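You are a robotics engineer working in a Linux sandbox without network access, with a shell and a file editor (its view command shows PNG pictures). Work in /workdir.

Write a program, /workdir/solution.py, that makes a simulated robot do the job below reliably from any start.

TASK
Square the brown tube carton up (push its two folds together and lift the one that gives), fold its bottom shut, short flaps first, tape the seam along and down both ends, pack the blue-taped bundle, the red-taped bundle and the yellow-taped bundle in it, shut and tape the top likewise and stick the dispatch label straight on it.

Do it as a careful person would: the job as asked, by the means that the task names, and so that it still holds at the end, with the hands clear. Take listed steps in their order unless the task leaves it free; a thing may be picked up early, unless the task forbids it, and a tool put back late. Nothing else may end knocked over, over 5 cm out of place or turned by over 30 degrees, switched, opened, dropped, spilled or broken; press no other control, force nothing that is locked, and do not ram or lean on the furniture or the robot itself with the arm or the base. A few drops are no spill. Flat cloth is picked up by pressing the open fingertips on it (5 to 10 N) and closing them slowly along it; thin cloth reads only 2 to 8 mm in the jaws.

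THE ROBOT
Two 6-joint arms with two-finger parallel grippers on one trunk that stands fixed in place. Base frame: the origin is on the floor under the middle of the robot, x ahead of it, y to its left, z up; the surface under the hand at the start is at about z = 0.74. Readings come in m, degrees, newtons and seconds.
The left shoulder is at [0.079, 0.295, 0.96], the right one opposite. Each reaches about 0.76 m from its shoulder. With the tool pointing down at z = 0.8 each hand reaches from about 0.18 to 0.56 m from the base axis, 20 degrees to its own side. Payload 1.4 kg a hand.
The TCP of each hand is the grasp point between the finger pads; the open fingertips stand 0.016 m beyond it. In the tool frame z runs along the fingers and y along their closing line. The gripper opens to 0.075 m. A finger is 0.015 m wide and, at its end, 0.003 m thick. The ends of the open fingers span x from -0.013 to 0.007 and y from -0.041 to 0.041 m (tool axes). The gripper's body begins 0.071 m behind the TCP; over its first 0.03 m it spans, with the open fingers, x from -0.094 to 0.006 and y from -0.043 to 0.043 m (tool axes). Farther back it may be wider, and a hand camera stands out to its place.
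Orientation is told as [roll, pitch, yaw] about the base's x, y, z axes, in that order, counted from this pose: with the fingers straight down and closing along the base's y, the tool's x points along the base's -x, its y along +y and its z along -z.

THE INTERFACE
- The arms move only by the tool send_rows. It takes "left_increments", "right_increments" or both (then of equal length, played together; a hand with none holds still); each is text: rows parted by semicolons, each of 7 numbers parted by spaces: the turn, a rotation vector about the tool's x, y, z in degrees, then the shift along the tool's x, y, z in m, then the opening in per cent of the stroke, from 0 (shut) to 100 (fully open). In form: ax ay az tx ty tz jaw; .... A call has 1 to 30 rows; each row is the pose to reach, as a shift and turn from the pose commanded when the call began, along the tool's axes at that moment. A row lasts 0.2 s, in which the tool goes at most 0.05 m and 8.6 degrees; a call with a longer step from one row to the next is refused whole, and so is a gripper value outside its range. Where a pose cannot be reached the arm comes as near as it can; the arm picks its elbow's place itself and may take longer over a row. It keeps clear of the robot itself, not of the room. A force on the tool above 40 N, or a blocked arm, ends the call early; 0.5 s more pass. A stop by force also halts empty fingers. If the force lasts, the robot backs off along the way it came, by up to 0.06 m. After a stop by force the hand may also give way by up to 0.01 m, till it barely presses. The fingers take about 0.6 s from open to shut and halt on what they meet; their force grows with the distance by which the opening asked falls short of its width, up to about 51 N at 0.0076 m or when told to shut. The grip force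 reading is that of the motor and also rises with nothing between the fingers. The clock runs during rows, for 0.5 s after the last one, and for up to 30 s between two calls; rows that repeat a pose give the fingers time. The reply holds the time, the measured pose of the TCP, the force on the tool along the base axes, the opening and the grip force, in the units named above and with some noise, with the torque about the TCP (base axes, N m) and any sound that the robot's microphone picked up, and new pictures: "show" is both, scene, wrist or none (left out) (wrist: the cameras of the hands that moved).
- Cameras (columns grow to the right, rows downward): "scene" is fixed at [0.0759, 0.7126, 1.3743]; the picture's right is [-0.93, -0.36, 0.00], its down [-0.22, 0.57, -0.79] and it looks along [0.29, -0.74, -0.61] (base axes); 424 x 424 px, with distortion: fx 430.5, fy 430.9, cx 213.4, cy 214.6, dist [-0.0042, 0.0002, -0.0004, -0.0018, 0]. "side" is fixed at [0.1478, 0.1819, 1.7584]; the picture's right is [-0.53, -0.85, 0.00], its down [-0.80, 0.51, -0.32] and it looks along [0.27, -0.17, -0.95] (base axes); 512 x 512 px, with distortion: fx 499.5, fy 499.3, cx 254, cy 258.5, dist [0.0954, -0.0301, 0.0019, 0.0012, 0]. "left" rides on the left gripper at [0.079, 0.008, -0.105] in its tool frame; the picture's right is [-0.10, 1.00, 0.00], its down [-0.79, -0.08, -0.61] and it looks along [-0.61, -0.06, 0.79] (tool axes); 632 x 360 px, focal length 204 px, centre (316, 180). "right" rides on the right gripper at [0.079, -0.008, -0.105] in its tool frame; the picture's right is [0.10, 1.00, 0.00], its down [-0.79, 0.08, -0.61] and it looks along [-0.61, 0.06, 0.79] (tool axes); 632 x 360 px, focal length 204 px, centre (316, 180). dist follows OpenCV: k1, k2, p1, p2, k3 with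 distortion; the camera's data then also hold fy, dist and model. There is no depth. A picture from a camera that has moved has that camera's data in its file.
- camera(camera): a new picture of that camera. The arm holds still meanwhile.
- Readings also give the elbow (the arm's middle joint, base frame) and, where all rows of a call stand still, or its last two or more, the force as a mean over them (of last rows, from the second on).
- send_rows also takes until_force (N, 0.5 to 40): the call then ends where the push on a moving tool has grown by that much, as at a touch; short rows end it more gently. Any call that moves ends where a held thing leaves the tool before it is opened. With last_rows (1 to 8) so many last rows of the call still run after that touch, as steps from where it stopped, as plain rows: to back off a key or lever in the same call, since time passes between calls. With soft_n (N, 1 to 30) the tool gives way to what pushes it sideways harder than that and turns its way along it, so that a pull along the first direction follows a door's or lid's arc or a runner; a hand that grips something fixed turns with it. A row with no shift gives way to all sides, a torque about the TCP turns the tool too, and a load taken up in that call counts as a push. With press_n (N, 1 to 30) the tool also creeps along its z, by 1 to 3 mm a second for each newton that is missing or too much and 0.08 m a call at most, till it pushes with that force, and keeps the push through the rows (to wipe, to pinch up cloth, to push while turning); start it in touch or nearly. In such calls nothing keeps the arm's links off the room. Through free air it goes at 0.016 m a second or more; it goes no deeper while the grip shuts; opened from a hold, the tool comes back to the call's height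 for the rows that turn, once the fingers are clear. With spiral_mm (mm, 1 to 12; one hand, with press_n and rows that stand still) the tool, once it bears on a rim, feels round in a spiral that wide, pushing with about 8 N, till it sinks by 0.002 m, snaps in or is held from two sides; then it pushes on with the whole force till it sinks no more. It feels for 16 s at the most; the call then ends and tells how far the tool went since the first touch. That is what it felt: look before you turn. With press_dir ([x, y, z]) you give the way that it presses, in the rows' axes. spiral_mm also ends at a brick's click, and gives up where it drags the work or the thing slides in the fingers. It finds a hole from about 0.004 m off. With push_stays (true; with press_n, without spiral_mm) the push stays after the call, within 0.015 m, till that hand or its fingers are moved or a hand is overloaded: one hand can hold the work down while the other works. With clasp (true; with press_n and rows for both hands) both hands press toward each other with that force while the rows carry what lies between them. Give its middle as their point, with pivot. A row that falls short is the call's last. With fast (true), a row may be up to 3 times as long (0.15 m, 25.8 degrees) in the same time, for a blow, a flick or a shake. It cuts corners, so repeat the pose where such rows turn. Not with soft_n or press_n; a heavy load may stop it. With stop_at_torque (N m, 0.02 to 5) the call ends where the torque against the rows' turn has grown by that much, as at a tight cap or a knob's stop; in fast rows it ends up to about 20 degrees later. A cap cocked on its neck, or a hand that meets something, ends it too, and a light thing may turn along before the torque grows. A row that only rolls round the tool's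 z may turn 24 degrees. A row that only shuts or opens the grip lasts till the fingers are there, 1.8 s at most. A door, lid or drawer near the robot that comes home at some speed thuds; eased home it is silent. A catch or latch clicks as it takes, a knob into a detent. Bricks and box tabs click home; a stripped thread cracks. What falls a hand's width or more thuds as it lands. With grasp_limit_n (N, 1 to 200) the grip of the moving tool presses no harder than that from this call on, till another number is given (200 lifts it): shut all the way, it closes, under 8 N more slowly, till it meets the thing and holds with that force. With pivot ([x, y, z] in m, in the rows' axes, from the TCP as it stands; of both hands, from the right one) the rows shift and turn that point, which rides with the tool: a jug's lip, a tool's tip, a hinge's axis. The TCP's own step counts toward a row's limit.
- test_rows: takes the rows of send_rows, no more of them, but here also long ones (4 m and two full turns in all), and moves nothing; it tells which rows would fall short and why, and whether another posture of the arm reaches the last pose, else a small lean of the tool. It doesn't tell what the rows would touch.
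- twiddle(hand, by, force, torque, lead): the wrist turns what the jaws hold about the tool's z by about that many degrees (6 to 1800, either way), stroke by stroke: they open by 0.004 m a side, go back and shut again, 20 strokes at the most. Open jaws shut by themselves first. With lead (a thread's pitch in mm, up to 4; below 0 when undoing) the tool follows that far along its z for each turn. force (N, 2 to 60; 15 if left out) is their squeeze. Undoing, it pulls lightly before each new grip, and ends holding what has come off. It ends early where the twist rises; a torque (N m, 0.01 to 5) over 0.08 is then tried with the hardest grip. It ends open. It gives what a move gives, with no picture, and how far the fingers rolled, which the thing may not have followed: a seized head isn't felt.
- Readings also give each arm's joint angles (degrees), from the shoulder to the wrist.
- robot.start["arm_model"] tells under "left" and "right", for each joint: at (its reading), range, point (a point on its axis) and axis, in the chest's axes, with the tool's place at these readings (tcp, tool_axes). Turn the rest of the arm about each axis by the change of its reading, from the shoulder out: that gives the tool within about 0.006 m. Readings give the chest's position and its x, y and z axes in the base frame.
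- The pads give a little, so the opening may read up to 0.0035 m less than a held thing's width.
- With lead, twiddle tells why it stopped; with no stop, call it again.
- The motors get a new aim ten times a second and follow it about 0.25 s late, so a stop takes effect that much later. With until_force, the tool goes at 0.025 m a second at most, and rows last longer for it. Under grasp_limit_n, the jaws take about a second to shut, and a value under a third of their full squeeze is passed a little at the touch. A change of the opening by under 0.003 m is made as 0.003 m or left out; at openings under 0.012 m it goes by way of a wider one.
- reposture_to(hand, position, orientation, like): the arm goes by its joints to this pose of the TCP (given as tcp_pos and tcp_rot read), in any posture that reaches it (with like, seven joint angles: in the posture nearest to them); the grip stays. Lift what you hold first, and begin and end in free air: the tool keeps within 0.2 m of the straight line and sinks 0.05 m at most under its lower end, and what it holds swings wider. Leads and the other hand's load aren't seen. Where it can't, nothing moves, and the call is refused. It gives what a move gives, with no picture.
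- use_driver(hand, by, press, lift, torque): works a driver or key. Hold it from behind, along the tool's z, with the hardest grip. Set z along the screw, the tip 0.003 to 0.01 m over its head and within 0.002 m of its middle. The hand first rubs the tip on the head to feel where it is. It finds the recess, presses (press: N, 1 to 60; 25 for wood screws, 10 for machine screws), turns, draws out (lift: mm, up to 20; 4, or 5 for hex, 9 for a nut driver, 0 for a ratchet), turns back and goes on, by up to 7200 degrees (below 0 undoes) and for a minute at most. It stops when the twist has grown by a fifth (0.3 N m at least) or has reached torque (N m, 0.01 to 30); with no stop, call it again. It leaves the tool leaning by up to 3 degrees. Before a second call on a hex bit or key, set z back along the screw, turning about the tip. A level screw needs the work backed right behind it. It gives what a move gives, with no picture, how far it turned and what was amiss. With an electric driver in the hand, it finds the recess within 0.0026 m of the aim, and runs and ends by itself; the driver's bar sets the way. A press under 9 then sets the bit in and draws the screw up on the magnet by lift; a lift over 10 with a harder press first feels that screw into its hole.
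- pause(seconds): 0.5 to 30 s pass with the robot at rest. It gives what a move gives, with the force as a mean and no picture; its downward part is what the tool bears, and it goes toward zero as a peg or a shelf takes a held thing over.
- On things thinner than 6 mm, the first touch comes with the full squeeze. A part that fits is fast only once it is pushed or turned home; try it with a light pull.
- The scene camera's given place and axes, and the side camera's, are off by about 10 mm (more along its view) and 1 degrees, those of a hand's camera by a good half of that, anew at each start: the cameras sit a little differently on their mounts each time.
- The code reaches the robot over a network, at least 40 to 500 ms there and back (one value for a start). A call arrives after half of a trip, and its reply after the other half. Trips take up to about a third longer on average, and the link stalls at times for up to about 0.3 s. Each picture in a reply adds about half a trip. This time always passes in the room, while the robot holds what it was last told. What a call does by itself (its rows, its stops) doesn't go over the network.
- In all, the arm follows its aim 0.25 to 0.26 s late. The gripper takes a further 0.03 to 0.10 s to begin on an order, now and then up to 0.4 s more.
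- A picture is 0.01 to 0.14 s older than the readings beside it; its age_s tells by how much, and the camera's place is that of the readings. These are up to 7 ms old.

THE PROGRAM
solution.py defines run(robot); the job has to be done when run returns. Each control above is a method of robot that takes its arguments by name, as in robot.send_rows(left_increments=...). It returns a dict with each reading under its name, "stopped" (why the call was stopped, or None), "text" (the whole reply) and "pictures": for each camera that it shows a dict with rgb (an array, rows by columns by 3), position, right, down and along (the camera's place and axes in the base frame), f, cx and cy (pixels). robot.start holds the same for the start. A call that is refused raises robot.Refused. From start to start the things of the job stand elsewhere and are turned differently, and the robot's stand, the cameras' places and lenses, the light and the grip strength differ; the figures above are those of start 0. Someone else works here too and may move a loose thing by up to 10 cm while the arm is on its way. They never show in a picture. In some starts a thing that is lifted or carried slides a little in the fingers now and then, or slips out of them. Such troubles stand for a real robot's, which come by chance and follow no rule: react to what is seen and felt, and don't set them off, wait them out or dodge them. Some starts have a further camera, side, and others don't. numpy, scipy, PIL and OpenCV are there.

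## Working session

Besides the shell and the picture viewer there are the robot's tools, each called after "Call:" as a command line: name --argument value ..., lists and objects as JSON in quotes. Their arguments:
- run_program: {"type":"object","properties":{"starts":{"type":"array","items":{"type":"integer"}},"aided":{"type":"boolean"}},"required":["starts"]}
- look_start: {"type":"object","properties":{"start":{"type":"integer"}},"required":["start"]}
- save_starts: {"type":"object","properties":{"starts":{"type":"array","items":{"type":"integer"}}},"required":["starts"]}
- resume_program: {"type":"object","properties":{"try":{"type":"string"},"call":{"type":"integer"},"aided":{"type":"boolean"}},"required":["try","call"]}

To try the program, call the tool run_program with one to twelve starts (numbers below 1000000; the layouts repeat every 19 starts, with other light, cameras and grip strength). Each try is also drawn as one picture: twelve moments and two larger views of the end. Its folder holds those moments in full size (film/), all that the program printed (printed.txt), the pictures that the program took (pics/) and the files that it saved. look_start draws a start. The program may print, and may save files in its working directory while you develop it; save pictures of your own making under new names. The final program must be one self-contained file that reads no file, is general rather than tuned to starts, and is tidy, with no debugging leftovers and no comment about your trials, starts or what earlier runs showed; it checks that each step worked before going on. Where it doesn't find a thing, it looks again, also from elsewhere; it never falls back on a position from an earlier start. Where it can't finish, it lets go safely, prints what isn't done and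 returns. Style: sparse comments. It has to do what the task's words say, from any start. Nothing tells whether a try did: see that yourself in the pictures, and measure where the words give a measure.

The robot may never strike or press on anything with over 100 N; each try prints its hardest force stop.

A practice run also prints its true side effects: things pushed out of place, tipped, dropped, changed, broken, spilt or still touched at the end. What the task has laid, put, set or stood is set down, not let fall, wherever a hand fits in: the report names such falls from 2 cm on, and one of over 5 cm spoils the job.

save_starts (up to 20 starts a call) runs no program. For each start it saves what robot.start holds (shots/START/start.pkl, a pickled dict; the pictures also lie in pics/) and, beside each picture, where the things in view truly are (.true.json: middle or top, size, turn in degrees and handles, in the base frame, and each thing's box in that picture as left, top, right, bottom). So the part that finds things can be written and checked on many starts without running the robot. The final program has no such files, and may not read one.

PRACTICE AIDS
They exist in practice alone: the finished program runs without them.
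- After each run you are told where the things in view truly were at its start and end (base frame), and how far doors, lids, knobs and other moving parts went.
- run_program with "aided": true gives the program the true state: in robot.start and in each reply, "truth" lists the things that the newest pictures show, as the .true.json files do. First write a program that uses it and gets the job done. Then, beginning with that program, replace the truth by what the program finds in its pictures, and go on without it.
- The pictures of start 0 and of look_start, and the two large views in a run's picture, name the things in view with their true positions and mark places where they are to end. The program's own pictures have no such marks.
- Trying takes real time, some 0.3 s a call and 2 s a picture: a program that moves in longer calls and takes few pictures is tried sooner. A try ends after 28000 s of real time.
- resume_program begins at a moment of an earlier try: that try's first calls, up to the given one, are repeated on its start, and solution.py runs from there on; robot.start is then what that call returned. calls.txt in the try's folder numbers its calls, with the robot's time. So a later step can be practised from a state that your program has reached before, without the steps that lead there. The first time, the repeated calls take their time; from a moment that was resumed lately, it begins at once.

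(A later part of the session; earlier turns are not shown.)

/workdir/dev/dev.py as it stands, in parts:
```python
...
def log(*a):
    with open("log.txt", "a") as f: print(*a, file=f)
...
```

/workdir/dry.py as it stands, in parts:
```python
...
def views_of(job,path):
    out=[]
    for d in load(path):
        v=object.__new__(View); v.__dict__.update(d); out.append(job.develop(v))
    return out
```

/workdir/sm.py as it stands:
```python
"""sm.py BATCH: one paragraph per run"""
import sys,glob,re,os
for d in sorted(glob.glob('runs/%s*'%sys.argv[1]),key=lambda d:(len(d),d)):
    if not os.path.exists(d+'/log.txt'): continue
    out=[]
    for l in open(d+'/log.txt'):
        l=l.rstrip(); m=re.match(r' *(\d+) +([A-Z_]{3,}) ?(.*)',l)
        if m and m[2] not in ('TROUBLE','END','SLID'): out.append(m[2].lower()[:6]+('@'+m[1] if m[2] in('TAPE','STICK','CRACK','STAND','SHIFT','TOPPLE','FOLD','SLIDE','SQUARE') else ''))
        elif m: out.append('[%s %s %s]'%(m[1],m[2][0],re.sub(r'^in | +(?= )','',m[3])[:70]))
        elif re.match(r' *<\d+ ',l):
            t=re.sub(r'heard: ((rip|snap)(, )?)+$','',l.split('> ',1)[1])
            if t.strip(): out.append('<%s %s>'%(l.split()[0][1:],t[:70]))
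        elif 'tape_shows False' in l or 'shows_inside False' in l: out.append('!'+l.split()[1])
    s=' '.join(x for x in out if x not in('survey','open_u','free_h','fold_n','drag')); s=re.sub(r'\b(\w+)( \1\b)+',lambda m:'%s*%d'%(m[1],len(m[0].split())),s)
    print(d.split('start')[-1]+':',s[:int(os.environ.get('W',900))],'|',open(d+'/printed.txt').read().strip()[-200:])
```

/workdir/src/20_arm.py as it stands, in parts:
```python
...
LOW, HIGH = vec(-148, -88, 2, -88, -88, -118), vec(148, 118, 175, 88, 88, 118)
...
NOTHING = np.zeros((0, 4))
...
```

Call:
run_program --starts '[0,2,3,9,10,11,13,17]' --aided true

```text
start 0: the program ran to its end; ended at 2150 s after 1271 calls; force stops 0; side effects: tube carton back top is still touched; tube carton front top is still touched; tc gun is still touched; picture: runs/123_start0/film.png
truly, at the start (base frame, m): brown tube carton middle [0.345, -0.054, 0.742], turned -101.0 degrees; blue-taped bundle middle [0.341, 0.131, 0.758], turned -95.0 degrees; brown tube carton inside top [0.301, -0.046, 0.823], turned -101.0 degrees; red-taped bundle middle [0.407, 0.256, 0.758], turned -101.0 degrees; yellow-taped bundle middle [0.415, 0.342, 0.758], turned 91.0 degrees; dispatch label middle [0.518, -0.234, 0.815], turned -88.0 degrees; brown tube carton left wall middle [0.352, -0.015, 0.748], turned to 2.0 degrees (shut 90.0, open 0.0); brown tube carton front bottom flap middle [0.255, -0.037, 0.742], turned to 0.0 degrees (shut 90.0, open 0.0); brown tube carton left bottom flap middle [0.267, 0.002, 0.748], turned to 0.0 degrees (shut 90.0, open 0.0); brown tube carton back wall middle [0.315, -0.211, 0.751], turned to 178.0 degrees (shut 90.0, open 0.0); brown tube carton front top flap middle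 [0.434, -0.071, 0.742], turned to 0.0 degrees (shut 90.0, open 0.0); brown tube carton left top flap middle [0.438, -0.031, 0.748], turned to 0.0 degrees (shut 90.0, open 0.0); brown tube carton back bottom flap middle [0.225, -0.194, 0.751], turned to 0.0 degrees (shut 90.0, open 0.0); brown tube carton back top flap middle [0.404, -0.228, 0.751], turned to 0.0 degrees (shut 90.0, open 0.0); label feeder middle [0.543, -0.233, 0.777], turned -88.0 degrees; leaflet middle [0.652, 0.084, 0.873], turned -92.0 degrees
truly, at the end (base frame, m): brown tube carton middle [0.35, -0.111, 0.792], turned 146.0 degrees; blue-taped bundle middle [0.377, -0.085, 0.765], turned 56.0 degrees; yellow-taped bundle middle [0.4, -0.042, 0.765], turned 56.0 degrees; dispatch label middle [0.518, -0.234, 0.815], turned -88.0 degrees; brown tube carton right top flap middle [0.329, 0.003, 0.839], turned to 90.0 degrees (shut 90.0, open 0.0); brown tube carton right wall middle [0.296, 0.026, 0.792], turned to 89.8 degrees (shut 90.0, open 0.0); blue tape gun middle [0.546, -0.142, 1.001], turned -32.0 degrees; brown tube carton front top flap middle [0.373, -0.077, 0.843], turned to 90.3 degrees (shut 90.0, open 0.0); brown tube carton back top flap middle [0.419, -0.009, 0.843], turned to 90.3 degrees (shut 90.0, open 0.0); brown tube carton back wall middle [0.442, 0.025, 0.792], turned to 90.2 degrees (shut 90.0, open 0.0); brown tube carton left top flap middle [0.463, -0.089, 0.839], turned to 90.0 degrees (shut 90.0, open 0.0); brown tube carton left bottom flap middle [0.463, -0.089, 0.745], turned to 89.7 degrees (shut 90.0, open 0.0); brown tube carton left wall middle [0.497, -0.112, 0.792], turned to 89.8 degrees (shut 90.0, open 0.0); label feeder middle [0.543, -0.233,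 0.777], turned -88.0 degrees; leaflet middle [0.652, 0.084, 0.873], turned -92.0 degrees
truly, parts that move: brown tube carton left wall turns from 90 (shut) to 0 (open) degrees: 2 at the start, 2 to 129.1 on the way, 89.8 at the end; brown tube carton front bottom flap turns from 90 (shut) to 0 (open) degrees: 0 at the start, -1.2 to 90.3 on the way, 90 at the end; brown tube carton left bottom flap turns from 90 (shut) to 0 (open) degrees: 0 at the start, -0.3 to 133.5 on the way, 89.7 at the end; brown tube carton back wall turns from 90 (shut) to 0 (open) degrees: 178 at the start, 50.9 to 178 on the way, 90.2 at the end; brown tube carton front top flap turns from 90 (shut) to 0 (open) degrees: 0 at the start, -5.2 to 90.3 on the way, 90.3 at the end; brown tube carton left top flap turns from 90 (shut) to 0 (open) degrees: 0 at the start, -3.2 to 103.9 on the way, 90 at the end; brown tube carton back bottom flap turns from 90 (shut) to 0 (open) degrees: 0 at the start, -10.5 to 90.3 on the way, 90 at the end; brown tube carton back top flap turns from 90 (shut) to 0 (open) degrees: 0 at the start, -0.5 to 90.3 on the way, 90.3 at the end
TROUBLE close a move was cut short (out of reach)

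start 2: the program ran to its end; ended at 1322 s after 532 calls; force stops 0; side effects: none; picture: runs/123_start2/film.png
truly, at the start (base frame, m): brown tube carton middle [0.389, -0.238, 0.742], turned -90.0 degrees; blue-taped bundle middle [0.552, -0.115, 0.758], turned 7.0 degrees; brown tube carton inside top [0.344, -0.237, 0.823], turned -90.0 degrees; red-taped bundle middle [0.377, 0.029, 0.758], turned -84.0 degrees; yellow-taped bundle middle [0.332, 0.158, 0.758], turned -116.0 degrees; dispatch label middle [0.56, -0.427, 0.815], turned -106.0 degrees; brown tube carton back bottom flap middle [0.297, -0.397, 0.751], turned to 0.0 degrees (shut 90.0, open 0.0); brown tube carton back wall middle [0.388, -0.397, 0.751], turned to 178.0 degrees (shut 90.0, open 0.0); brown tube carton front bottom flap middle [0.298, -0.237, 0.742], turned to 0.0 degrees (shut 90.0, open 0.0); brown tube carton left bottom flap middle [0.302, -0.197, 0.748], turned to 0.0 degrees (shut 90.0, open 0.0); brown tube carton left wall middle [0.389, -0.197, 0.748], turned to 2.0 degrees (shut 90.0, open 0.0); brown tube carton back top flap middle [0.479, -0.398, 0.751], turned to 0.0 degrees (shut 90.0, open 0.0); brown tube carton front top flap middle [0.48, -0.238, 0.742], turned to 0.0 degrees (shut 90.0, open 0.0); brown tube carton left top flap middle [0.477, -0.198, 0.748], turned to 0.0 degrees (shut 90.0, open 0.0); blue tape gun middle [0.393, -0.598, 0.769], turned 5.0 degrees; label feeder middle [0.585, -0.434, 0.777], turned -106.0 degrees
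truly, at the end (base frame, m): brown tube carton middle [0.426, -0.248, 0.742], turned 26.0 degrees; blue-taped bundle middle [0.396, 0.495, 0.758], turned 69.0 degrees; red-taped bundle middle [0.415, 0.576, 0.758], turned -111.0 degrees; yellow-taped bundle middle [0.429, 0.664, 0.758], turned 69.0 degrees; dispatch label middle [0.56, -0.427, 0.815], turned -106.0 degrees; brown tube carton back top flap middle [0.386, -0.166, 0.905], turned to 0.4 degrees (shut 90.0, open 0.0); brown tube carton back wall middle [0.427, -0.247, 0.905], turned to 90.2 degrees (shut 90.0, open 0.0); brown tube carton left top flap middle [0.278, -0.223, 0.824], turned to -0.9 degrees (shut 90.0, open 0.0); brown tube carton left wall middle [0.317, -0.301, 0.824], turned to 89.8 degrees (shut 90.0, open 0.0); brown tube carton back bottom flap middle [0.46, -0.316, 0.874], turned to 50.4 degrees (shut 90.0, open 0.0); brown tube carton left bottom flap middle [0.375, -0.327, 0.824], turned to 87.0 degrees (shut 90.0, open 0.0); brown tube carton right bottom flap middle [0.521, -0.255, 0.824], turned to 87.3 degrees (shut 90.0, open 0.0); brown tube carton right top flap middle [0.496, -0.115, 0.823], turned to 1.0 degrees (shut 90.0, open 0.0); brown tube carton right wall middle [0.536, -0.194, 0.824], turned to 89.8 degrees (shut 90.0, open 0.0); brown tube carton front top flap middle [0.386, -0.166, 0.743], turned to 1.2 degrees (shut 90.0, open 0.0); brown tube carton front bottom flap middle [0.461, -0.319, 0.77], turned to 44.9 degrees (shut 90.0, open 0.0)
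truly, parts that move: brown tube carton back bottom flap turns from 90 (shut) to 0 (open) degrees: 0 at the start, -9.6 to 90.3 on the way, 50.4 at the end; brown tube carton back wall turns from 90 (shut) to 0 (open) degrees: 178 at the start, 57.7 to 178 on the way, 90.2 at the end; brown tube carton front bottom flap turns from 90 (shut) to 0 (open) degrees: 0 at the start, -1.5 to 90.3 on the way, 44.9 at the end; brown tube carton left bottom flap turns from 90 (shut) to 0 (open) degrees: 0 at the start, 0 to 105.5 on the way, 87 at the end; brown tube carton left wall turns from 90 (shut) to 0 (open) degrees: 2 at the start, 2 to 122.3 on the way, 89.8 at the end; brown tube carton back top flap turns from 90 (shut) to 0 (open) degrees: 0 at the start, -2.7 to 3.3 on the way, 0.4 at the end; brown tube carton front top flap turns from 90 (shut) to 0 (open) degrees: 0 at the start, -0.9 to 6.8 on the way, 1.2 at the end; brown tube carton left top flap turns from 90 (shut) to 0 (open) degrees: 0 at the start, -1 to 2.8 on the way, -0.9 at the end
TROUBLE close the carton cannot be made out

start 3: the program ran to its end; ended at 880 s after 422 calls; force stops 0; side effects: none; picture: runs/123_start3/film.png
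truly, at the start (base frame, m): brown tube carton middle [0.482, 0.205, 0.742], turned -42.0 degrees; blue-taped bundle middle [0.378, 0.347, 0.758], turned -43.0 degrees; brown tube carton inside top [0.452, 0.172, 0.823], turned -42.0 degrees; red-taped bundle middle [0.323, 0.437, 0.758], turned -38.0 degrees; yellow-taped bundle middle [0.235, 0.526, 0.758], turned -31.0 degrees; dispatch label middle [0.759, 0.217, 0.815], turned -45.0 degrees; brown tube carton left bottom flap middle [0.393, 0.168, 0.748], turned to 0.0 degrees (shut 90.0, open 0.0); brown tube carton front bottom flap middle [0.42, 0.138, 0.742], turned to 0.0 degrees (shut 90.0, open 0.0); brown tube carton left wall middle [0.452, 0.232, 0.748], turned to 2.0 degrees (shut 90.0, open 0.0); brown tube carton back bottom flap middle [0.538, 0.03, 0.751], turned to 0.0 degrees (shut 90.0, open 0.0); brown tube carton left top flap middle [0.511, 0.297, 0.748], turned to 0.0 degrees (shut 90.0, open 0.0); brown tube carton right bottom flap middle [0.571, 0.006, 0.745], turned to -0.0 degrees (shut 90.0, open 0.0); brown tube carton front top flap middle [0.543, 0.273, 0.742], turned to 0.0 degrees (shut 90.0, open 0.0); brown tube carton back wall middle [0.6, 0.097, 0.751], turned to 178.0 degrees (shut 90.0, open 0.0); leaflet middle [0.601, 0.538, 0.873], turned -47.0 degrees; brown tube carton right wall middle [0.63, 0.07, 0.745], turned to 2.0 degrees (shut 90.0, open 0.0)
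truly, at the end (base frame, m): brown tube carton middle [0.495, -0.02, 0.871], turned -21.0 degrees; blue-taped bundle middle [0.298, 0.512, 0.758], turned -40.0 degrees; red-taped bundle middle [0.306, 0.742, 0.758], turned 70.0 degrees; yellow-taped bundle middle [0.235, 0.526, 0.758], turned -31.0 degrees; dispatch label middle [0.759, 0.217, 0.815], turned -45.0 degrees; brown tube carton front bottom flap middle [0.506, 0.008, 0.949], turned to 48.2 degrees (shut 90.0, open 0.0); brown tube carton left bottom flap middle [0.449, 0.085, 0.92], turned to 87.1 degrees (shut 90.0, open 0.0); brown tube carton back bottom flap middle [0.544, 0.104, 0.949], turned to 47.7 degrees (shut 90.0, open 0.0); brown tube carton left wall middle [0.411, 0.1, 0.871], turned to 89.8 degrees (shut 90.0, open 0.0); brown tube carton right bottom flap middle [0.601, 0.026, 0.92], turned to 87.0 degrees (shut 90.0, open 0.0); brown tube carton back wall middle [0.555, 0.132, 0.871], turned to 90.2 degrees (shut 90.0, open 0.0); brown tube carton right wall middle [0.638, 0.012, 0.871], turned to 89.8 degrees (shut 90.0, open 0.0); brown tube carton left top flap middle [0.411, 0.1, 0.784], turned to -0.4 degrees (shut 90.0, open 0.0); brown tube carton front top flap middle [0.495, -0.021, 0.78], turned to -0.5 degrees (shut 90.0, open 0.0); brown tube carton back top flap middle [0.553, 0.128, 0.78], turned to 5.3 degrees (shut 90.0, open 0.0); brown tube carton right top flap middle [0.638, 0.012, 0.784], turned to 1.0 degrees (shut 90.0, open 0.0)
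truly, parts that move: brown tube carton left bottom flap turns from 90 (shut) to 0 (open) degrees: 0 at the start, -0.8 to 132.7 on the way, 87.1 at the end; brown tube carton front bottom flap turns from 90 (shut) to 0 (open) degrees: 0 at the start, -0.8 to 84.1 on the way, 48.2 at the end; brown tube carton left wall turns from 90 (shut) to 0 (open) degrees: 2 at the start, 2 to 122.6 on the way, 89.8 at the end; brown tube carton back bottom flap turns from 90 (shut) to 0 (open) degrees: 0 at the start, -8.3 to 84.2 on the way, 47.7 at the end; brown tube carton left top flap turns from 90 (shut) to 0 (open) degrees: 0 at the start, -0.4 to 2.7 on the way, -0.4 at the end; brown tube carton right bottom flap turns from 90 (shut) to 0 (open) degrees: -0 at the start, -1.4 to 107.8 on the way, 87 at the end; brown tube carton front top flap turns from 90 (shut) to 0 (open) degrees: 0 at the start, -1.1 to 3.1 on the way, -0.5 at the end; brown tube carton back wall turns from 90 (shut) to 0 (open) degrees: 178 at the start, 57.4 to 178 on the way, 90.2 at the end
TROUBLE close there is no room for the arms

start 9: the program ran to its end; ended at 1613 s after 899 calls; force stops 0; side effects: tube carton right top is still touched; picture: runs/123_start9/film.png
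truly, at the start (base frame, m): brown tube carton middle [0.253, -0.202, 0.742], turned -90.0 degrees; blue-taped bundle middle [0.388, -0.02, 0.758], turned -97.0 degrees; brown tube carton inside top [0.208, -0.202, 0.823], turned -90.0 degrees; red-taped bundle middle [0.38, 0.065, 0.758], turned -90.0 degrees; yellow-taped bundle middle [0.444, 0.207, 0.758], turned 140.0 degrees; dispatch label middle [0.524, -0.435, 0.815], turned -92.0 degrees; brown tube carton back wall middle [0.252, -0.362, 0.751], turned to 178.0 degrees (shut 90.0, open 0.0); brown tube carton back top flap middle [0.343, -0.362, 0.751], turned to 0.0 degrees (shut 90.0, open 0.0); brown tube carton front top flap middle [0.344, -0.203, 0.742], turned to 0.0 degrees (shut 90.0, open 0.0); brown tube carton left wall middle [0.253, -0.162, 0.748], turned to 2.0 degrees (shut 90.0, open 0.0); brown tube carton left top flap middle [0.34, -0.162, 0.748], turned to 0.0 degrees (shut 90.0, open 0.0); brown tube carton back bottom flap middle [0.161, -0.362, 0.751], turned to 0.0 degrees (shut 90.0, open 0.0); brown tube carton front bottom flap middle [0.161, -0.202, 0.742], turned to 0.0 degrees (shut 90.0, open 0.0); brown tube carton left bottom flap middle [0.165, -0.162, 0.748], turned to 0.0 degrees (shut 90.0, open 0.0); label feeder middle [0.55, -0.436, 0.777], turned -92.0 degrees; blue tape gun middle [0.343, -0.598, 0.769], turned 5.0 degrees
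truly, at the end (base frame, m): brown tube carton middle [0.309, -0.101, 0.792], turned 92.0 degrees; blue-taped bundle middle [0.345, -0.105, 0.765], turned 3.0 degrees; red-taped bundle middle [0.447, -0.098, 0.765], turned 3.0 degrees; yellow-taped bundle middle [0.393, -0.099, 0.765], turned 3.0 degrees; dispatch label middle [0.524, -0.435, 0.815], turned -92.0 degrees; brown tube carton right top flap middle [0.385, 0.023, 0.88], turned to 2.4 degrees (shut 90.0, open 0.0); brown tube carton front top flap middle [0.309, -0.101, 0.884], turned to 0.8 degrees (shut 90.0, open 0.0); brown tube carton right wall middle [0.385, 0.025, 0.792], turned to 89.8 degrees (shut 90.0, open 0.0); brown tube carton back top flap middle [0.469, -0.094, 0.884], turned to 4.5 degrees (shut 90.0, open 0.0); brown tube carton back wall middle [0.472, -0.094, 0.792], turned to 90.2 degrees (shut 90.0, open 0.0); brown tube carton left top flap middle [0.396, -0.22, 0.88], turned to -1.4 degrees (shut 90.0, open 0.0); brown tube carton back bottom flap middle [0.432, -0.095, 0.742], turned to 90.0 degrees (shut 90.0, open 0.0); brown tube carton front bottom flap middle [0.349, -0.099, 0.742], turned to 90.0 degrees (shut 90.0, open 0.0); brown tube carton left wall middle [0.396, -0.219, 0.792], turned to 89.8 degrees (shut 90.0, open 0.0); brown tube carton left bottom flap middle [0.394, -0.178, 0.745], turned to 89.7 degrees (shut 90.0, open 0.0); leaflet middle [0.648, -0.123, 0.873], turned -91.0 degrees
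truly, parts that move: brown tube carton back wall turns from 90 (shut) to 0 (open) degrees: 178 at the start, 54.3 to 178 on the way, 90.2 at the end; brown tube carton back top flap turns from 90 (shut) to 0 (open) degrees: 0 at the start, -0.3 to 6.1 on the way, 4.5 at the end; brown tube carton front top flap turns from 90 (shut) to 0 (open) degrees: 0 at the start, -8.8 to 3.5 on the way, 0.8 at the end; brown tube carton left wall turns from 90 (shut) to 0 (open) degrees: 2 at the start, 2 to 125.7 on the way, 89.8 at the end; brown tube carton left top flap turns from 90 (shut) to 0 (open) degrees: 0 at the start, -4.2 to 2.8 on the way, -1.4 at the end; brown tube carton back bottom flap turns from 90 (shut) to 0 (open) degrees: 0 at the start, -10.2 to 90.3 on the way, 90 at the end; brown tube carton front bottom flap turns from 90 (shut) to 0 (open) degrees: 0 at the start, -0.6 to 90.3 on the way, 90 at the end; brown tube carton left bottom flap turns from 90 (shut) to 0 (open) degrees: 0 at the start, -0.1 to 135 on the way, 89.7 at the end
TROUBLE close the flap is not in the fingers

start 10: the program ran to its end; ended at 2275 s after 1239 calls; force stops 0; side effects: tc gun is still touched; picture: runs/123_start10/film.png
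truly, at the start (base frame, m): brown tube carton middle [0.321, -0.119, 0.742], turned -99.0 degrees; blue-taped bundle middle [0.36, 0.103, 0.758], turned -88.0 degrees; brown tube carton inside top [0.277, -0.112, 0.823], turned -99.0 degrees; red-taped bundle middle [0.38, 0.165, 0.758], turned -90.0 degrees; yellow-taped bundle middle [0.323, 0.317, 0.758], turned -22.0 degrees; dispatch label middle [0.517, -0.321, 0.815], turned -99.0 degrees; brown tube carton front top flap middle [0.412, -0.134, 0.742], turned to 0.0 degrees (shut 90.0, open 0.0); brown tube carton left top flap middle [0.414, -0.094, 0.748], turned to 0.0 degrees (shut 90.0, open 0.0); brown tube carton left wall middle [0.328, -0.08, 0.748], turned to 2.0 degrees (shut 90.0, open 0.0); brown tube carton back wall middle [0.296, -0.277, 0.751], turned to 178.0 degrees (shut 90.0, open 0.0); brown tube carton back top flap middle [0.386, -0.292, 0.751], turned to 0.0 degrees (shut 90.0, open 0.0); brown tube carton front bottom flap middle [0.231, -0.105, 0.742], turned to 0.0 degrees (shut 90.0, open 0.0); brown tube carton left bottom flap middle [0.241, -0.066, 0.748], turned to 0.0 degrees (shut 90.0, open 0.0); brown tube carton back bottom flap middle [0.206, -0.263, 0.751], turned to 0.0 degrees (shut 90.0, open 0.0); label feeder middle [0.542, -0.325, 0.777], turned -99.0 degrees; leaflet middle [0.61, -0.017, 0.873], turned -92.0 degrees
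truly, at the end (base frame, m): brown tube carton middle [0.277, -0.195, 0.792], turned 113.0 degrees; dispatch label middle [0.517, -0.321, 0.815], turned -99.0 degrees; blue tape gun middle [0.325, -0.565, 0.809], turned 60.0 degrees; brown tube carton back top flap middle [0.391, -0.147, 0.843], turned to 90.2 degrees (shut 90.0, open 0.0); brown tube carton right top flap middle [0.321, -0.089, 0.839], turned to 90.0 degrees (shut 90.0, open 0.0); brown tube carton back wall middle [0.428, -0.131, 0.792], turned to 90.2 degrees (shut 90.0, open 0.0); brown tube carton front top flap middle [0.315, -0.18, 0.843], turned to 90.3 degrees (shut 90.0, open 0.0); brown tube carton right wall middle [0.305, -0.051, 0.792], turned to 89.8 degrees (shut 90.0, open 0.0); leaflet middle [0.619, -0.014, 0.873], turned -90.0 degrees; label feeder middle [0.542, -0.325, 0.777], turned -99.0 degrees
truly, parts that move: brown tube carton front top flap turns from 90 (shut) to 0 (open) degrees: 0 at the start, -7.3 to 90.3 on the way, 90.3 at the end; brown tube carton left top flap turns from 90 (shut) to 0 (open) degrees: 0 at the start, -3.8 to 105.9 on the way, 90 at the end; brown tube carton left wall turns from 90 (shut) to 0 (open) degrees: 2 at the start, 2 to 127.5 on the way, 89.8 at the end; brown tube carton back wall turns from 90 (shut) to 0 (open) degrees: 178 at the start, 52.5 to 178 on the way, 90.2 at the end; brown tube carton back top flap turns from 90 (shut) to 0 (open) degrees: 0 at the start, -0.2 to 90.3 on the way, 90.2 at the end; brown tube carton front bottom flap turns from 90 (shut) to 0 (open) degrees: 0 at the start, -0.5 to 90.3 on the way, 90 at the end; brown tube carton left bottom flap turns from 90 (shut) to 0 (open) degrees: 0 at the start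, -1.6 to 131.9 on the way, 89.7 at the end; brown tube carton back bottom flap turns from 90 (shut) to 0 (open) degrees: 0 at the start, -9.1 to 90.3 on the way, 90 at the end
TROUBLE close a move was cut short (stopped in row 4 (right hand): the arm was blocked (forearm on something outside); the commanded pose is now the measured one)

start 11: the program ran to its end; ended at 3935 s after 2239 calls; force stops 0; side effects: none; picture: runs/123_start11/film.png
truly, at the start (base frame, m): brown tube carton middle [0.424, 0.156, 0.742], turned -45.0 degrees; blue-taped bundle middle [0.343, 0.336, 0.758], turned -46.0 degrees; brown tube carton inside top [0.393, 0.124, 0.823], turned -45.0 degrees; red-taped bundle middle [0.293, 0.385, 0.758], turned -45.0 degrees; yellow-taped bundle middle [0.22, 0.469, 0.758], turned 139.0 degrees; dispatch label middle [0.732, 0.166, 0.815], turned -45.0 degrees; brown tube carton left bottom flap middle [0.334, 0.122, 0.748], turned to 0.0 degrees (shut 90.0, open 0.0); brown tube carton front bottom flap middle [0.36, 0.091, 0.742], turned to 0.0 degrees (shut 90.0, open 0.0); brown tube carton left wall middle [0.396, 0.184, 0.748], turned to 2.0 degrees (shut 90.0, open 0.0); brown tube carton back bottom flap middle [0.473, -0.022, 0.751], turned to 0.0 degrees (shut 90.0, open 0.0); brown tube carton left top flap middle [0.458, 0.246, 0.748], turned to 0.0 degrees (shut 90.0, open 0.0); brown tube carton back wall middle [0.537, 0.043, 0.751], turned to 178.0 degrees (shut 90.0, open 0.0); brown tube carton front top flap middle [0.489, 0.22, 0.742], turned to 0.0 degrees (shut 90.0, open 0.0); brown tube carton back top flap middle [0.602, 0.107, 0.751], turned to 0.0 degrees (shut 90.0, open 0.0);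 leaflet middle [0.611, 0.483, 0.873], turned -45.0 degrees
truly, at the end (base frame, m): brown tube carton middle [0.517, -0.001, 0.871], turned 0.0 degrees; blue-taped bundle middle [0.267, 0.613, 0.758], turned -83.0 degrees; brown tube carton inside top [0.517, 0.08, 0.916], turned 0.0 degrees; red-taped bundle middle [0.354, 0.714, 0.758], turned 72.0 degrees; yellow-taped bundle middle [0.22, 0.469, 0.758], turned 139.0 degrees; dispatch label middle [0.732, 0.166, 0.815], turned -45.0 degrees; brown tube carton left bottom flap middle [0.436, 0.08, 0.918], turned to 89.7 degrees (shut 90.0, open 0.0); brown tube carton front bottom flap middle [0.517, 0.039, 0.923], turned to 88.9 degrees (shut 90.0, open 0.0); brown tube carton back bottom flap middle [0.518, 0.122, 0.924], turned to 87.5 degrees (shut 90.0, open 0.0); brown tube carton left wall middle [0.395, 0.08, 0.871], turned to 89.4 degrees (shut 90.0, open 0.0); brown tube carton back wall middle [0.518, 0.162, 0.871], turned to 90.6 degrees (shut 90.0, open 0.0); brown tube carton right bottom flap middle [0.598, 0.081, 0.918], turned to 89.6 degrees (shut 90.0, open 0.0); brown tube carton left top flap middle [0.395, 0.08, 0.784], turned to -0.3 degrees (shut 90.0, open 0.0); brown tube carton back top flap middle [0.518, 0.16, 0.78], turned to 3.0 degrees (shut 90.0, open 0.0); brown tube carton front top flap middle [0.517, -0.001, 0.78], turned to 0.8 degrees (shut 90.0, open 0.0); brown tube carton right wall middle [0.639, 0.081, 0.871], turned to 89.4 degrees (shut 90.0, open 0.0)
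truly, parts that move: brown tube carton left bottom flap turns from 90 (shut) to 0 (open) degrees: 0 at the start, 0 to 131.2 on the way, 89.7 at the end; brown tube carton front bottom flap turns from 90 (shut) to 0 (open) degrees: 0 at the start, -0.6 to 90.3 on the way, 88.9 at the end; brown tube carton left wall turns from 90 (shut) to 0 (open) degrees: 2 at the start, 2 to 131.3 on the way, 89.4 at the end; brown tube carton back bottom flap turns from 90 (shut) to 0 (open) degrees: 0 at the start, -7.8 to 90.3 on the way, 87.5 at the end; brown tube carton left top flap turns from 90 (shut) to 0 (open) degrees: 0 at the start, -0.7 to 0 on the way, -0.3 at the end; brown tube carton back wall turns from 90 (shut) to 0 (open) degrees: 178 at the start, 48.7 to 178 on the way, 90.6 at the end; brown tube carton front top flap turns from 90 (shut) to 0 (open) degrees: 0 at the start, -6.3 to 3.1 on the way, 0.8 at the end; brown tube carton back top flap turns from 90 (shut) to 0 (open) degrees: 0 at the start, 0 to 5.9 on the way, 3 at the end
TROUBLE turn_over the steps lead nowhere

start 13: the program ran to its end; ended at 2160 s after 1209 calls; force stops 0; side effects: none; picture: runs/123_start13/film.png
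truly, at the start (base frame, m): brown tube carton middle [0.278, -0.198, 0.742], turned -98.0 degrees; blue-taped bundle middle [0.354, 0.005, 0.758], turned -93.0 degrees; brown tube carton inside top [0.234, -0.192, 0.823], turned -98.0 degrees; red-taped bundle middle [0.38, 0.065, 0.758], turned -90.0 degrees; yellow-taped bundle middle [0.433, 0.158, 0.758], turned -77.0 degrees; dispatch label middle [0.52, -0.439, 0.815], turned -74.0 degrees; brown tube carton back top flap middle [0.345, -0.37, 0.751], turned to 0.0 degrees (shut 90.0, open 0.0); brown tube carton back wall middle [0.255, -0.356, 0.751], turned to 178.0 degrees (shut 90.0, open 0.0); brown tube carton front top flap middle [0.368, -0.211, 0.742], turned to 0.0 degrees (shut 90.0, open 0.0); brown tube carton left top flap middle [0.37, -0.171, 0.748], turned to 0.0 degrees (shut 90.0, open 0.0); brown tube carton left wall middle [0.283, -0.158, 0.748], turned to 2.0 degrees (shut 90.0, open 0.0); brown tube carton back bottom flap middle [0.164, -0.343, 0.751], turned to 0.0 degrees (shut 90.0, open 0.0); brown tube carton front bottom flap middle [0.187, -0.185, 0.742], turned to 0.0 degrees (shut 90.0, open 0.0); brown tube carton left bottom flap middle [0.197, -0.146, 0.748], turned to 0.0 degrees (shut 90.0, open 0.0); label feeder middle [0.545, -0.432, 0.777], turned -74.0 degrees; blue tape gun middle [0.343, -0.598, 0.769], turned 5.0 degrees
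truly, at the end (base frame, m): brown tube carton middle [0.311, -0.235, 0.792], turned 124.0 degrees; dispatch label middle [0.52, -0.439, 0.815], turned -74.0 degrees; blue tape gun middle [0.323, -0.581, 0.769], turned 65.0 degrees; label feeder middle [0.545, -0.432, 0.777], turned -74.0 degrees; brown tube carton left top flap middle [0.425, -0.256, 0.839], turned to 90.0 degrees (shut 90.0, open 0.0); brown tube carton front top flap middle [0.345, -0.212, 0.843], turned to 90.2 degrees (shut 90.0, open 0.0)
truly, parts that move: brown tube carton back top flap turns from 90 (shut) to 0 (open) degrees: 0 at the start, -0.8 to 90.3 on the way, 90.3 at the end; brown tube carton back wall turns from 90 (shut) to 0 (open) degrees: 178 at the start, 55.5 to 178 on the way, 90 at the end; brown tube carton front top flap turns from 90 (shut) to 0 (open) degrees: 0 at the start, -6.5 to 90.3 on the way, 90.2 at the end; brown tube carton left top flap turns from 90 (shut) to 0 (open) degrees: 0 at the start, -3.3 to 104.2 on the way, 90 at the end; brown tube carton left wall turns from 90 (shut) to 0 (open) degrees: 2 at the start, 2 to 124.5 on the way, 90 at the end; brown tube carton back bottom flap turns from 90 (shut) to 0 (open) degrees: 0 at the start, -9.5 to 90.3 on the way, 90 at the end; brown tube carton front bottom flap turns from 90 (shut) to 0 (open) degrees: 0 at the start, -1.5 to 90.3 on the way, 90 at the end; brown tube carton left bottom flap turns from 90 (shut) to 0 (open) degrees: 0 at the start, -1.5 to 106 on the way, 89.7 at the end
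TROUBLE close the tape does not run along the seam and down both ends

start 17: the program ran to its end; ended at 1919 s after 1154 calls; force stops 1, the hardest at 40 N; side effects: tc gun is still touched; picture: runs/123_start17/film.png
truly, at the start (base frame, m): brown tube carton middle [0.36, -0.09, 0.742], turned -90.0 degrees; blue-taped bundle middle [0.376, 0.097, 0.758], turned -97.0 degrees; brown tube carton inside top [0.315, -0.09, 0.823], turned -90.0 degrees; red-taped bundle middle [0.348, 0.184, 0.758], turned 96.0 degrees; yellow-taped bundle middle [0.426, 0.324, 0.758], turned 135.0 degrees; dispatch label middle [0.585, -0.3, 0.815], turned -90.0 degrees; brown tube carton front bottom flap middle [0.269, -0.09, 0.742], turned to 0.0 degrees (shut 90.0, open 0.0); brown tube carton left bottom flap middle [0.273, -0.05, 0.748], turned to 0.0 degrees (shut 90.0, open 0.0); brown tube carton left wall middle [0.36, -0.05, 0.748], turned to 2.0 degrees (shut 90.0, open 0.0); brown tube carton back bottom flap middle [0.269, -0.25, 0.751], turned to 0.0 degrees (shut 90.0, open 0.0); brown tube carton back wall middle [0.36, -0.25, 0.751], turned to 178.0 degrees (shut 90.0, open 0.0); brown tube carton right bottom flap middle [0.272, -0.29, 0.745], turned to -0.0 degrees (shut 90.0, open 0.0); brown tube carton front top flap middle [0.451, -0.09, 0.742], turned to 0.0 degrees (shut 90.0, open 0.0); brown tube carton left top flap middle [0.447, -0.05, 0.748], turned to 0.0 degrees (shut 90.0, open 0.0); brown tube carton right wall middle [0.36, -0.29, 0.745], turned to 2.0 degrees (shut 90.0, open 0.0); brown tube carton back top flap middle [0.451, -0.25, 0.751], turned to 0.0 degrees (shut 90.0, open 0.0)
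truly, at the end (base frame, m): brown tube carton middle [0.423, -0.161, 0.792], turned 147.0 degrees; dispatch label middle [0.585, -0.3, 0.815], turned -90.0 degrees; blue tape gun middle [0.626, -0.185, 1.0], turned -24.0 degrees; brown tube carton right top flap middle [0.4, -0.048, 0.839], turned to 90.0 degrees (shut 90.0, open 0.0); brown tube carton front top flap middle [0.445, -0.127, 0.843], turned to 90.2 degrees (shut 90.0, open 0.0); brown tube carton back top flap middle [0.49, -0.058, 0.843], turned to 90.3 degrees (shut 90.0, open 0.0); brown tube carton right wall middle [0.366, -0.026, 0.792], turned to 89.7 degrees (shut 90.0, open 0.0); brown tube carton left top flap middle [0.535, -0.137, 0.839], turned to 90.0 degrees (shut 90.0, open 0.0); brown tube carton back wall middle [0.512, -0.024, 0.792], turned to 90.3 degrees (shut 90.0, open 0.0); brown tube carton left wall middle [0.569, -0.159, 0.792], turned to 89.7 degrees (shut 90.0, open 0.0); label feeder middle [0.611, -0.3, 0.777], turned -90.0 degrees; leaflet middle [0.724, 0.01, 0.873], turned -90.0 degrees
truly, parts that move: brown tube carton front bottom flap turns from 90 (shut) to 0 (open) degrees: 0 at the start, -0.8 to 90.3 on the way, 90 at the end; brown tube carton left bottom flap turns from 90 (shut) to 0 (open) degrees: 0 at the start, -2 to 129 on the way, 89.7 at the end; brown tube carton left wall turns from 90 (shut) to 0 (open) degrees: 2 at the start, 2 to 126.6 on the way, 89.7 at the end; brown tube carton back bottom flap turns from 90 (shut) to 0 (open) degrees: 0 at the start, -7.7 to 90.3 on the way, 90 at the end; brown tube carton back wall turns from 90 (shut) to 0 (open) degrees: 178 at the start, 53.4 to 178 on the way, 90.3 at the end; brown tube carton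 right bottom flap turns from 90 (shut) to 0 (open) degrees: -0 at the start, -0.1 to 112.9 on the way, 89.7 at the end; brown tube carton front top flap turns from 90 (shut) to 0 (open) degrees: 0 at the start, -6.2 to 90.3 on the way, 90.2 at the end; brown tube carton left top flap turns from 90 (shut) to 0 (open) degrees: 0 at the start, -1.7 to 104.8 on the way, 90 at the end
TROUBLE close the carton is not where it was
```

```bash
cd /workdir
W=1500 python3 sm.py 123 | sed 's/a move was cut short //g; s/the commanded pose is now the measured one//g; s/stopped in row/row/g' | cut -c1-1400
```

```text
0: park*3 slide@110 slide@125 slide@138 slide@151 crack@164 square@190 [202 T square: the tube has stayed flat] slide@210 crack@223 <244 row 7 (right hand): the held thing left the tool; the comma> [244 T move: (row 7 (right hand): the hel] slide@259 crack@273 slide@301 slide@315 slide@328 slide@341 crack@354 square@384 stand@411 crease*2 [444 T crease: the carton is not where it was] crease trap roll_i haul flatte tape@532 turn_g lay_ta shift@619 topple@633 stand@654 put_in [694 S blue bundle [ 9. -18. 8.] w38.3 -> [ 3. -11. 14.] w46.1] put_in [708 T check_grip: the red bundle has slid in the fingers] put_in [749 S red bundle [-14. 18. 9.] w38.0 -> [ 6. -4. 10.] w46.1] put_in [775 S yellow bundle [ 12. -19. 7.] w38.3 -> [ 6. -9. 9.] w46.1] crease*2 trap roll_i haul flatte tape@881 lay_ta <914 left hand out of reach, approached as far as the arm can: row 4 (row 4> [914 T move: (out of reach)] tape@933 lay_ta <965 left hand out of reach, approached as far as the arm can: row 4 (row 4> [965 T move: (out of reach)] tape@984 lay_ta <1016 left hand out of reach, approached as far as the arm can: row 4 (row 4> [1016 T move: (out of reach)] tape@1035 lay_ta <1067 left hand out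 of reach, approached as far as the arm can: row 4 (row 4> [1067 T move: (out of reach)] tape@1086 lay_ta <1118 left hand out of reach, approached as far as the arm can: row 4 (row 4> [111 | TROUBLE close (out of
2: park*3 slide@124 crack@140 square@163 stand@182 crease*2 trap roll_i haul flatte tape@288 turn_g lay_ta [392 T locate: the carton cannot be made out] [412 T locate: the carton cannot be made out] [432 T locate: the carton cannot be made out] [452 T locate: the carton cannot be made out] [472 T locate: the carton cannot be made out] [492 T locate: the carton cannot be made out] [512 T locate: the carton cannot be made out] [532 T locate: the carton cannot be made out] [532 E t=1320 cpu=605] | TROUBLE close the carton cannot be made out
3: park*3 slide@90 crack@105 square@131 <147 heard: thud> slide@171 [177 T slide: the carton is not where it was] slide@187 crack@201 square@224 stand@243 [251 T stand: the flap is not in the fingers] stand@260 crease*2 trap roll_i haul flatte tape@366 turn_g [366 T stand_by: there is no room for the arms] tape@374 turn_g [374 T stand_by: there is no room for the arms] tape@382 turn_g [382 T stand_by: there is no room for the arms] tape@390 turn_g [390 T stand_by: there is no room for the arms] tape@398 turn_g [398 T stand_by: there is no room for the arms] tape@406 turn_g [406 T stand_by: there is no room for the arms] tape@414 turn_g [414 T stand_by: there is no room for the arms] tape@422 turn_g [422 T stand_by: there is no room for the arms] [422 E t=879 cpu=270] | TROUBLE close there is no room for the arms
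9: park*3 slide@108 crack@124 square@147 stand@166 crease <187 the left wrist leant on something, up to 5 N> crease trap roll_i haul flatte tape@281 lay_ta shift@350 topple@365 stand@380 put_in [419 S blue bundle [-8. 3. 9.] w38.4 -> [-3. 4. 8.] w46.2] put_in [445 S red bundle [-3. -4. 10.] w38.2 -> [-0. 12. 13.] w46.2] put_in [471 S yellow bundle [-4. 2. 9.] w38.2 -> [ 1. 7. 11.] w46.2] crease*2 [490 T crease: the carton is not where it was] crease*5 haul crease trap [617 T trap: the flap is not in the fingers] crease <633 row 21 (left hand): the arm was blocked (hand on something > [633 T move: (row 21 (left hand): the arm] crease*2 trap [674 T trap: the flap is not in the fingers] crease*2 trap [712 T trap: the carton is not where it was] crease*2 [737 T crease: the carton is not where it was] crease*2 [761 T crease: the carton is not where it was] crease*5 haul crease trap [899 T trap: the flap is not in the fingers] [899 E t=1613 cpu=200] | TROUBLE close the flap is not in the fingers
10: <31 right hand out of reach, approached as far as the arm can: row 19 (row> [31 T move: (out of reach)] park*3 slide@109 crack@125 square@148 slide@174 [175 T go: no way for the right hand] slide@184 [190 T slide: the carton is not where it was] slide@200 slide@213 crack@226 square@249 slide@274 [275 T go: no way for the right hand] slide@284 [290 T slide: the carton is not where it was] slide@300 slide@313 crack@326 slide@349 slide@363 crack@376 slide@402 slide@416 crack@429 slide@453 slide@467 crack@480 slide@503 slide@517 crack@538 slide@563 slide@577 crack@590 slide@614 slide@628 crack@641 square@664 stand@684 crease*2 trap roll_i haul flatte tape@790 turn_g lay_ta shift@876 topple@890 stand@905 put_in [953 S blue bundle [ 6. -10. 9.] w38.4 -> [-3. 14. 12.] w46.2] put_in [979 S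 red bundle [ 6. -10. 9.] w38.4 -> [ 0. 18. 13.] w46.2] put_in [1005 S yellow bundle [-11. 9. 9.] w38.4 -> [-3. 14. 8.] w46.2] crease*2 trap roll_i haul*2 flatte <1125 right hand out of reach, approached as far as the arm can: row 20 (row> [1125 T move: (out of reach)] haul tape@1165 <1172 the right forearm leant on something, up to 4 N> lay_ta <1214 right hand out of reach, approached as far as the arm can: row 4 (row > [1214 T move: (out of reach)] <1221 the right forearm leant on something, up to 19 N | row 14 (> [1221 T move: (row 14 (right hand): the ar] <1224 the right forearm leant on som |
11: park*3 [84 T check_grip: the blue bundle has slid in the fingers] park slide@121 slide@136 crack@149 square@179 stand@199 crease*2 trap roll_i haul flatte tape@318 turn_g [384 T check: the tape gun is nowhere to be seen] tape@392 turn_g [437 T check: the tape gun is nowhere to be seen] tape@445 turn_g [490 T check: the tape gun is nowhere to be seen] tape@498 turn_g lay_ta shift@602 shift@622 shift@641 shift@660 shift@679 shift@698 shift@717 shift@736 shift@755 shift@774 shift@793 shift@812 shift@831 shift@850 shift@877 shift@896 shift@915 shift@934 shift@953 shift@972 shift@991 shift@1010 shift@1029 shift@1048 shift@1067 shift@1086 shift@1105 shift@1124 shift@1151 shift@1170 shift@1189 shift@1208 shift@1227 shift@1246 shift@1265 shift@1284 shift@1303 shift@1322 shift@1341 shift@1360 shift@1379 shift@1398 shift@1425 shift@1444 shift@1463 shift@1482 shift@1501 shift@1520 shift@1539 shift@1558 shift@1577 shift@1596 shift@1615 shift@1634 shift@1653 shift@1672 shift@1699 shift@1718 shift@1737 shift@1756 shift@1775 shift@1794 shift@1813 shift@1832 shift@1851 shift@1870 shift@1889 shift@1908 shift@1927 shift@1946 shift@1973 shift@1992 shift@2011 shift@2030 shift@2049 shift@2068 shift@2087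 shift@2106 shift@2125 shift@2144 shift@2163 shift@2182 shift@2201 shift@2220 [2239 E t=3934 cpu=883] | TROUBLE turn_over the steps lead nowhere
13: park*3 slide@110 crack@126 square@150 stand@169 crease*2 trap roll_i haul flatte tape@276 turn_g lay_ta <310 row 7 (right hand): the held thing left the tool; the comma> [310 S tape gun [ 58. -26. -8.] w21.8 -> [ 38. -56. 56.] w0.0] [310 T move: (row 7 (right hand): the hel] tape@322 lay_ta shift@389 topple@403 stand@418 put_in [458 S blue bundle [-17. 3. 8.] w38.2 -> [-11. 4. 10.] w46.3] put_in [484 S red bundle [-16. 3. 8.] w38.2 -> [-8. 7. 11.] w46.3] put_in <510 the left forearm leant on something, up to 4 N> [510 S yellow bundle [-18. 3. 6.] w38.2 -> [-9. 3. 9.] w46.3] crease*2 trap roll_i haul flatte tape@610 lay_ta [678 T lay_tape: the tape does not run along the seam and down both ends] tape@687 turn_g [753 T turn_gun: the tape gun cannot be taken hold of] tape@761 lay_ta [829 T lay_tape: the tape does not run along the seam and down both ends] tape@838 turn_g [904 T turn_gun: the tape gun cannot be taken hold of] tape@912 lay_ta [980 T lay_tape: the tape does not run along the seam and down both ends] tape@989 lay_ta [1057 T lay_tape: the tape does not run along the seam and down both ends] tape@1066 turn_g [1132 T turn_gun: the tape gun cannot be taken hold of] tape@1140 lay_ta [1209 T lay_tape: the tape does not run along the seam and down both ends] [1209 E t=2157 cpu=225] | TROUBLE close the tape does not run along the seam and down both ends
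17: park*2 <82 row 12 (left hand): the held thing left the tool; the comma> [82 S red bundle [-1. -1. 8.] w38.2 -> [ -4. -43. 50.] w0.0] [82 T move: (row 12 (left hand): the hel] park*2 slide@135 slide@150 crack@163 square@189 stand@209 crease*2 trap roll_i haul flatte tape@315 turn_g lay_ta <364 row 2 (left hand): the arm was blocked (hand on something o> [364 T move: (row 2 (left hand): the arm] tape@383 lay_ta <415 row 2 (left hand): the arm was blocked (hand on something o> [415 T move: (row 2 (left hand): the arm] tape@434 lay_ta shift@501 topple@515 stand@530 put_in [569 S blue bundle [-2. -3. 9.] w38.2 -> [ 0. -7. 11.] w46.3] put_in [594 S red bundle [-2. -2. 8.] w38.2 -> [-1. 2. 9.] w46.3] put_in [621 S yellow bundle [-2. 1. 6.] w38.2 -> [ 2. -5. 8.] w46.3] crease*2 trap roll_i haul [696 T haul: the carton has not followed] flatte tape@720 lay_ta [794 T lay_tape: the tape does not run along the seam and down both ends] tape@802 lay_ta <832 row 1 (left hand): the force on the tool passed its limit a> [832 T move: (row 1 (left hand): the forc] tape@851 lay_ta [924 T lay_tape: the tape does not run along the seam and down both ends] tape@932 lay_ta [1005 T lay_tape: the tape does not run along the seam and down both ends] tape@1013 lay_ta [1033 T lay_tape: the carton is not where it was] tape@1051 lay_ta [ | TROUBLE close the carton is not where it was
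```

```bash
cd /workdir && cat > rg <<'E'
#!/bin/bash
# rg RUN FROM TO [width] : the log between two calls
awk -v a=$2 -v b=$3 '{n=$1; sub(/^</,"",n); n+=0; if(n>=a&&n<=b) print}' runs/$1/log.txt | sed 's/; the commanded pose is now the measured one//; s/send_rows> //; s/  */ /g; s/\[ /[/g; s/ \]/]/g' | grep -v "${5:-^NOTHING}" | cut -c1-${4:-150}
E
chmod +x rg; ./rg 123_start13 628 678 150 "plan "; echo; ./rg 123_start17 745 785 150 "plan \|^ *[0-9]* L\["
```

```text
 631 inspect True C(0.382 -0.180 124.7) c90 f[86 48 87 50] share [0.74] n 375 true(0.310 -0.233 0.792 124.0)
 635 grip tape gun [0.7 1.1 -0.9 -0.3 0. -0.] share 0.61 n 235 est [0.486 -0.335 1.001] true(0.482 -0.340 1.002 -52.0) tilt 91
 636 L[347 -129 907.7] f[0.3 -0.7 -1.] w74.9 b(348 -218 765 33)
 637 L[338 -122 874.2] f[0.3 -0. -4.7] w74.9 bt59 ft61 lt88 rt88
 638 L[339 -118 863.0] f[0.4 -0.2 -7.8] w55.9 bt72 ft75
 639 L[337 -118 851.7] f[0.2 -0.3 -9.7] w43.7 bt84 ft86
 640 L[338 -118 845.9] f[1.4 -1.5 -11.7] w34.1 bt90 ft90 lt90 rt90
 641 L[338 -120 844.9] f[3.7 -4.9 -16.2] w26.5 
 642 L[338 -119 844.7] f[4.2 -5.5 -17.1] w26.5 
 643 L[337 -118 842.8] f[3.8 -5. -20.6] w26.5 
 <644 heard: rip, rip
 644 true [-137 -8 -6] h74 n[-1 0] | est [-129 0 -8] h76 | f[5.9 0.9 0.6] 
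 645 true [-130 -15 4] h74 n[-1 -1] | est [-135 -6 3] h75 | f[0.7 0. -1.6] 
 646 L[337 -119 844.8] f[2.5 -3. -15.5] w26.5 
 <647 heard: rip, rip
 <648 heard: rip
 648 true [-21 -3 10] h70 n[0 1] | est [-27 9 7] h70 | f[0.4 0.5 -6.5] 
 649 L[342 -123 896.1] f[-0.7 1.2 1.4] w26.0 
 650 L[449 -124 885.4] f[-0. -0.6 -0.6] w0.0 
 653 inspect True C(0.377 -0.179 126.1) c91 f[90 90 90 91] share [0.7] n 330 true(0.310 -0.233 0.792 124.0)
 <654 heard: rip, rip, rip, rip, rip, rip
 <655 heard: rip
 655 true [101 -4 10] h35 n[-1 1] | est [98 5 8] h36 | f[1.3 0.9 -4.9] 
 656 L[392 -167 849.0] f[0.2 -1.4 -1.2] w0.0 
 657 L[395 -165 844.4] f[-0. -1.1 -12.1] w0.0 
 658 L[395 -168 842.7] f[-0.5 0.2 -15.] w0.0 
 <659 heard: rip
 659 true [133 -2 -10] h28 n[0 0] | est [126 7 -9] h29 | f[-6.4 -1.1 -0.6] 
 <660 heard: rip, snap, rip
 660 true [135 -3 -54] h29 n[-1 0] | est [127 6 -53] h29 | f[-6.8 -1.1 -1.1] 
 661 true [136 -4 -56] h43 n[-1 0] | est [126 4 -54] h43 | f[-5.7 -0.8 -1.6] 
 <662 heard: snap
 662 true [135 -5 -54] h50 n[-1 0] | est [125 2 -53] h50 | f[-5.4 -0.6 -2.2] 
 663 true [177 -9 -46] h57 n[-2 -1] | est [173 -2 -46] h58 | f[0.1 1.3 -0.1] 
 664 L[390 -167 890.0] f[0.3 1. 0.7] w0.0 
 669 R[314 -643 749.2] f[-0. 0.4 -1.9] w21.8 gun(308 -578 770 68)
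 670 R[313 -644 746.0] f[0.9 0.5 -4.3] w21.8 
 671 R[322 -648 747.2] f[-0.6 0.8 -3.6] w52.8 
 672 R[315 -641 799.0] f[-0.7 -0.3 0.7] w52.8 
 675 check tape gun True (0.319 -0.580 69.6) true(0.309 -0.578 0.769 69.0)
 678 inspect True C(0.380 -0.181 125.5) c90 f[90 91 90 91] share [0.87] n 347 true(0.310 -0.233 0.792 124.0)
 678 taped False 
 678 TROUBLE in lay_tape: the tape does not run along the seam and down both ends
 678 FREE_HANDS t=1264

 745 grip tape gun [0. 0.4 0.6 0.5 -0.5 -0.3] share 0.52 n 227 est [0.592 -0.165 0.999] true(0.591 -0.156 1.002 -34.0) tilt 89
 <754 heard: rip, rip
 <755 heard: rip
 755 true [-134 -4 -1] h75 n[0 0] | est [-129 -1 -5] h76 | f[5.4 -0.5 -0.9] 
 756 true [-117 -13 10] h75 n[-2 -1] | est [-124 -8 6] h76 | f[-0.2 -0.6 -2.7] 
 <758 heard: rip, rip
 <759 heard: rip, rip
 759 true [-16 4 11] h70 n[1 2] | est [-22 9 5] h71 | f[0.4 -0. -6.9] 
 764 inspect False C(0.427 -0.063 145.7) c90 f[90 90 90 90] share [0.59] n 328 true(0.385 -0.132 0.792 146.0)
 <765 heard: rip, rip, rip, rip
 <766 heard: rip
 766 true [106 5 11] h35 n[1 1] | est [97 8 7] h36 | f[0.2 0.2 -6.4] 
 <770 heard: rip
 770 true [135 6 -5] h28 n[3 0] | est [119 10 -6] h28 | f[-5.4 -0.1 -0.8] 
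 <771 heard: rip, snap, rip
 771 true [135 7 -52] h28 n[3 1] | est [119 10 -50] h27 | f[-5.4 -0.2 -0.7] 
 772 true [136 4 -53] h42 n[2 1] | est [119 8 -53] h42 | f[-4. 0.4 -0.3] 
 <773 heard: snap
 773 true [135 2 -51] h49 n[2 0] | est [119 6 -51] h49 | f[-4.6 -0.4 -1.6] 
 774 true [185 -7 -44] h57 n[0 -1] | est [173 -3 -44] h57 | f[0.5 1.6 0.6] 
 779 R[326 -516 747.8] f[0.2 0.3 -1.1] w21.8 gun(346 -457 772 56)
 780 R[326 -518 745.7] f[1.1 0.7 -2.8] w21.8 
 781 R[326 -518 746.0] f[1.1 0.7 -2.7] w52.8 gun(346 -458 769 56)
 782 R[324 -514 802.0] f[0.2 -0.2 1.] w52.8 
 785 check tape gun True (0.346 -0.457 55.8) true(0.346 -0.458 0.769 56.0)
```

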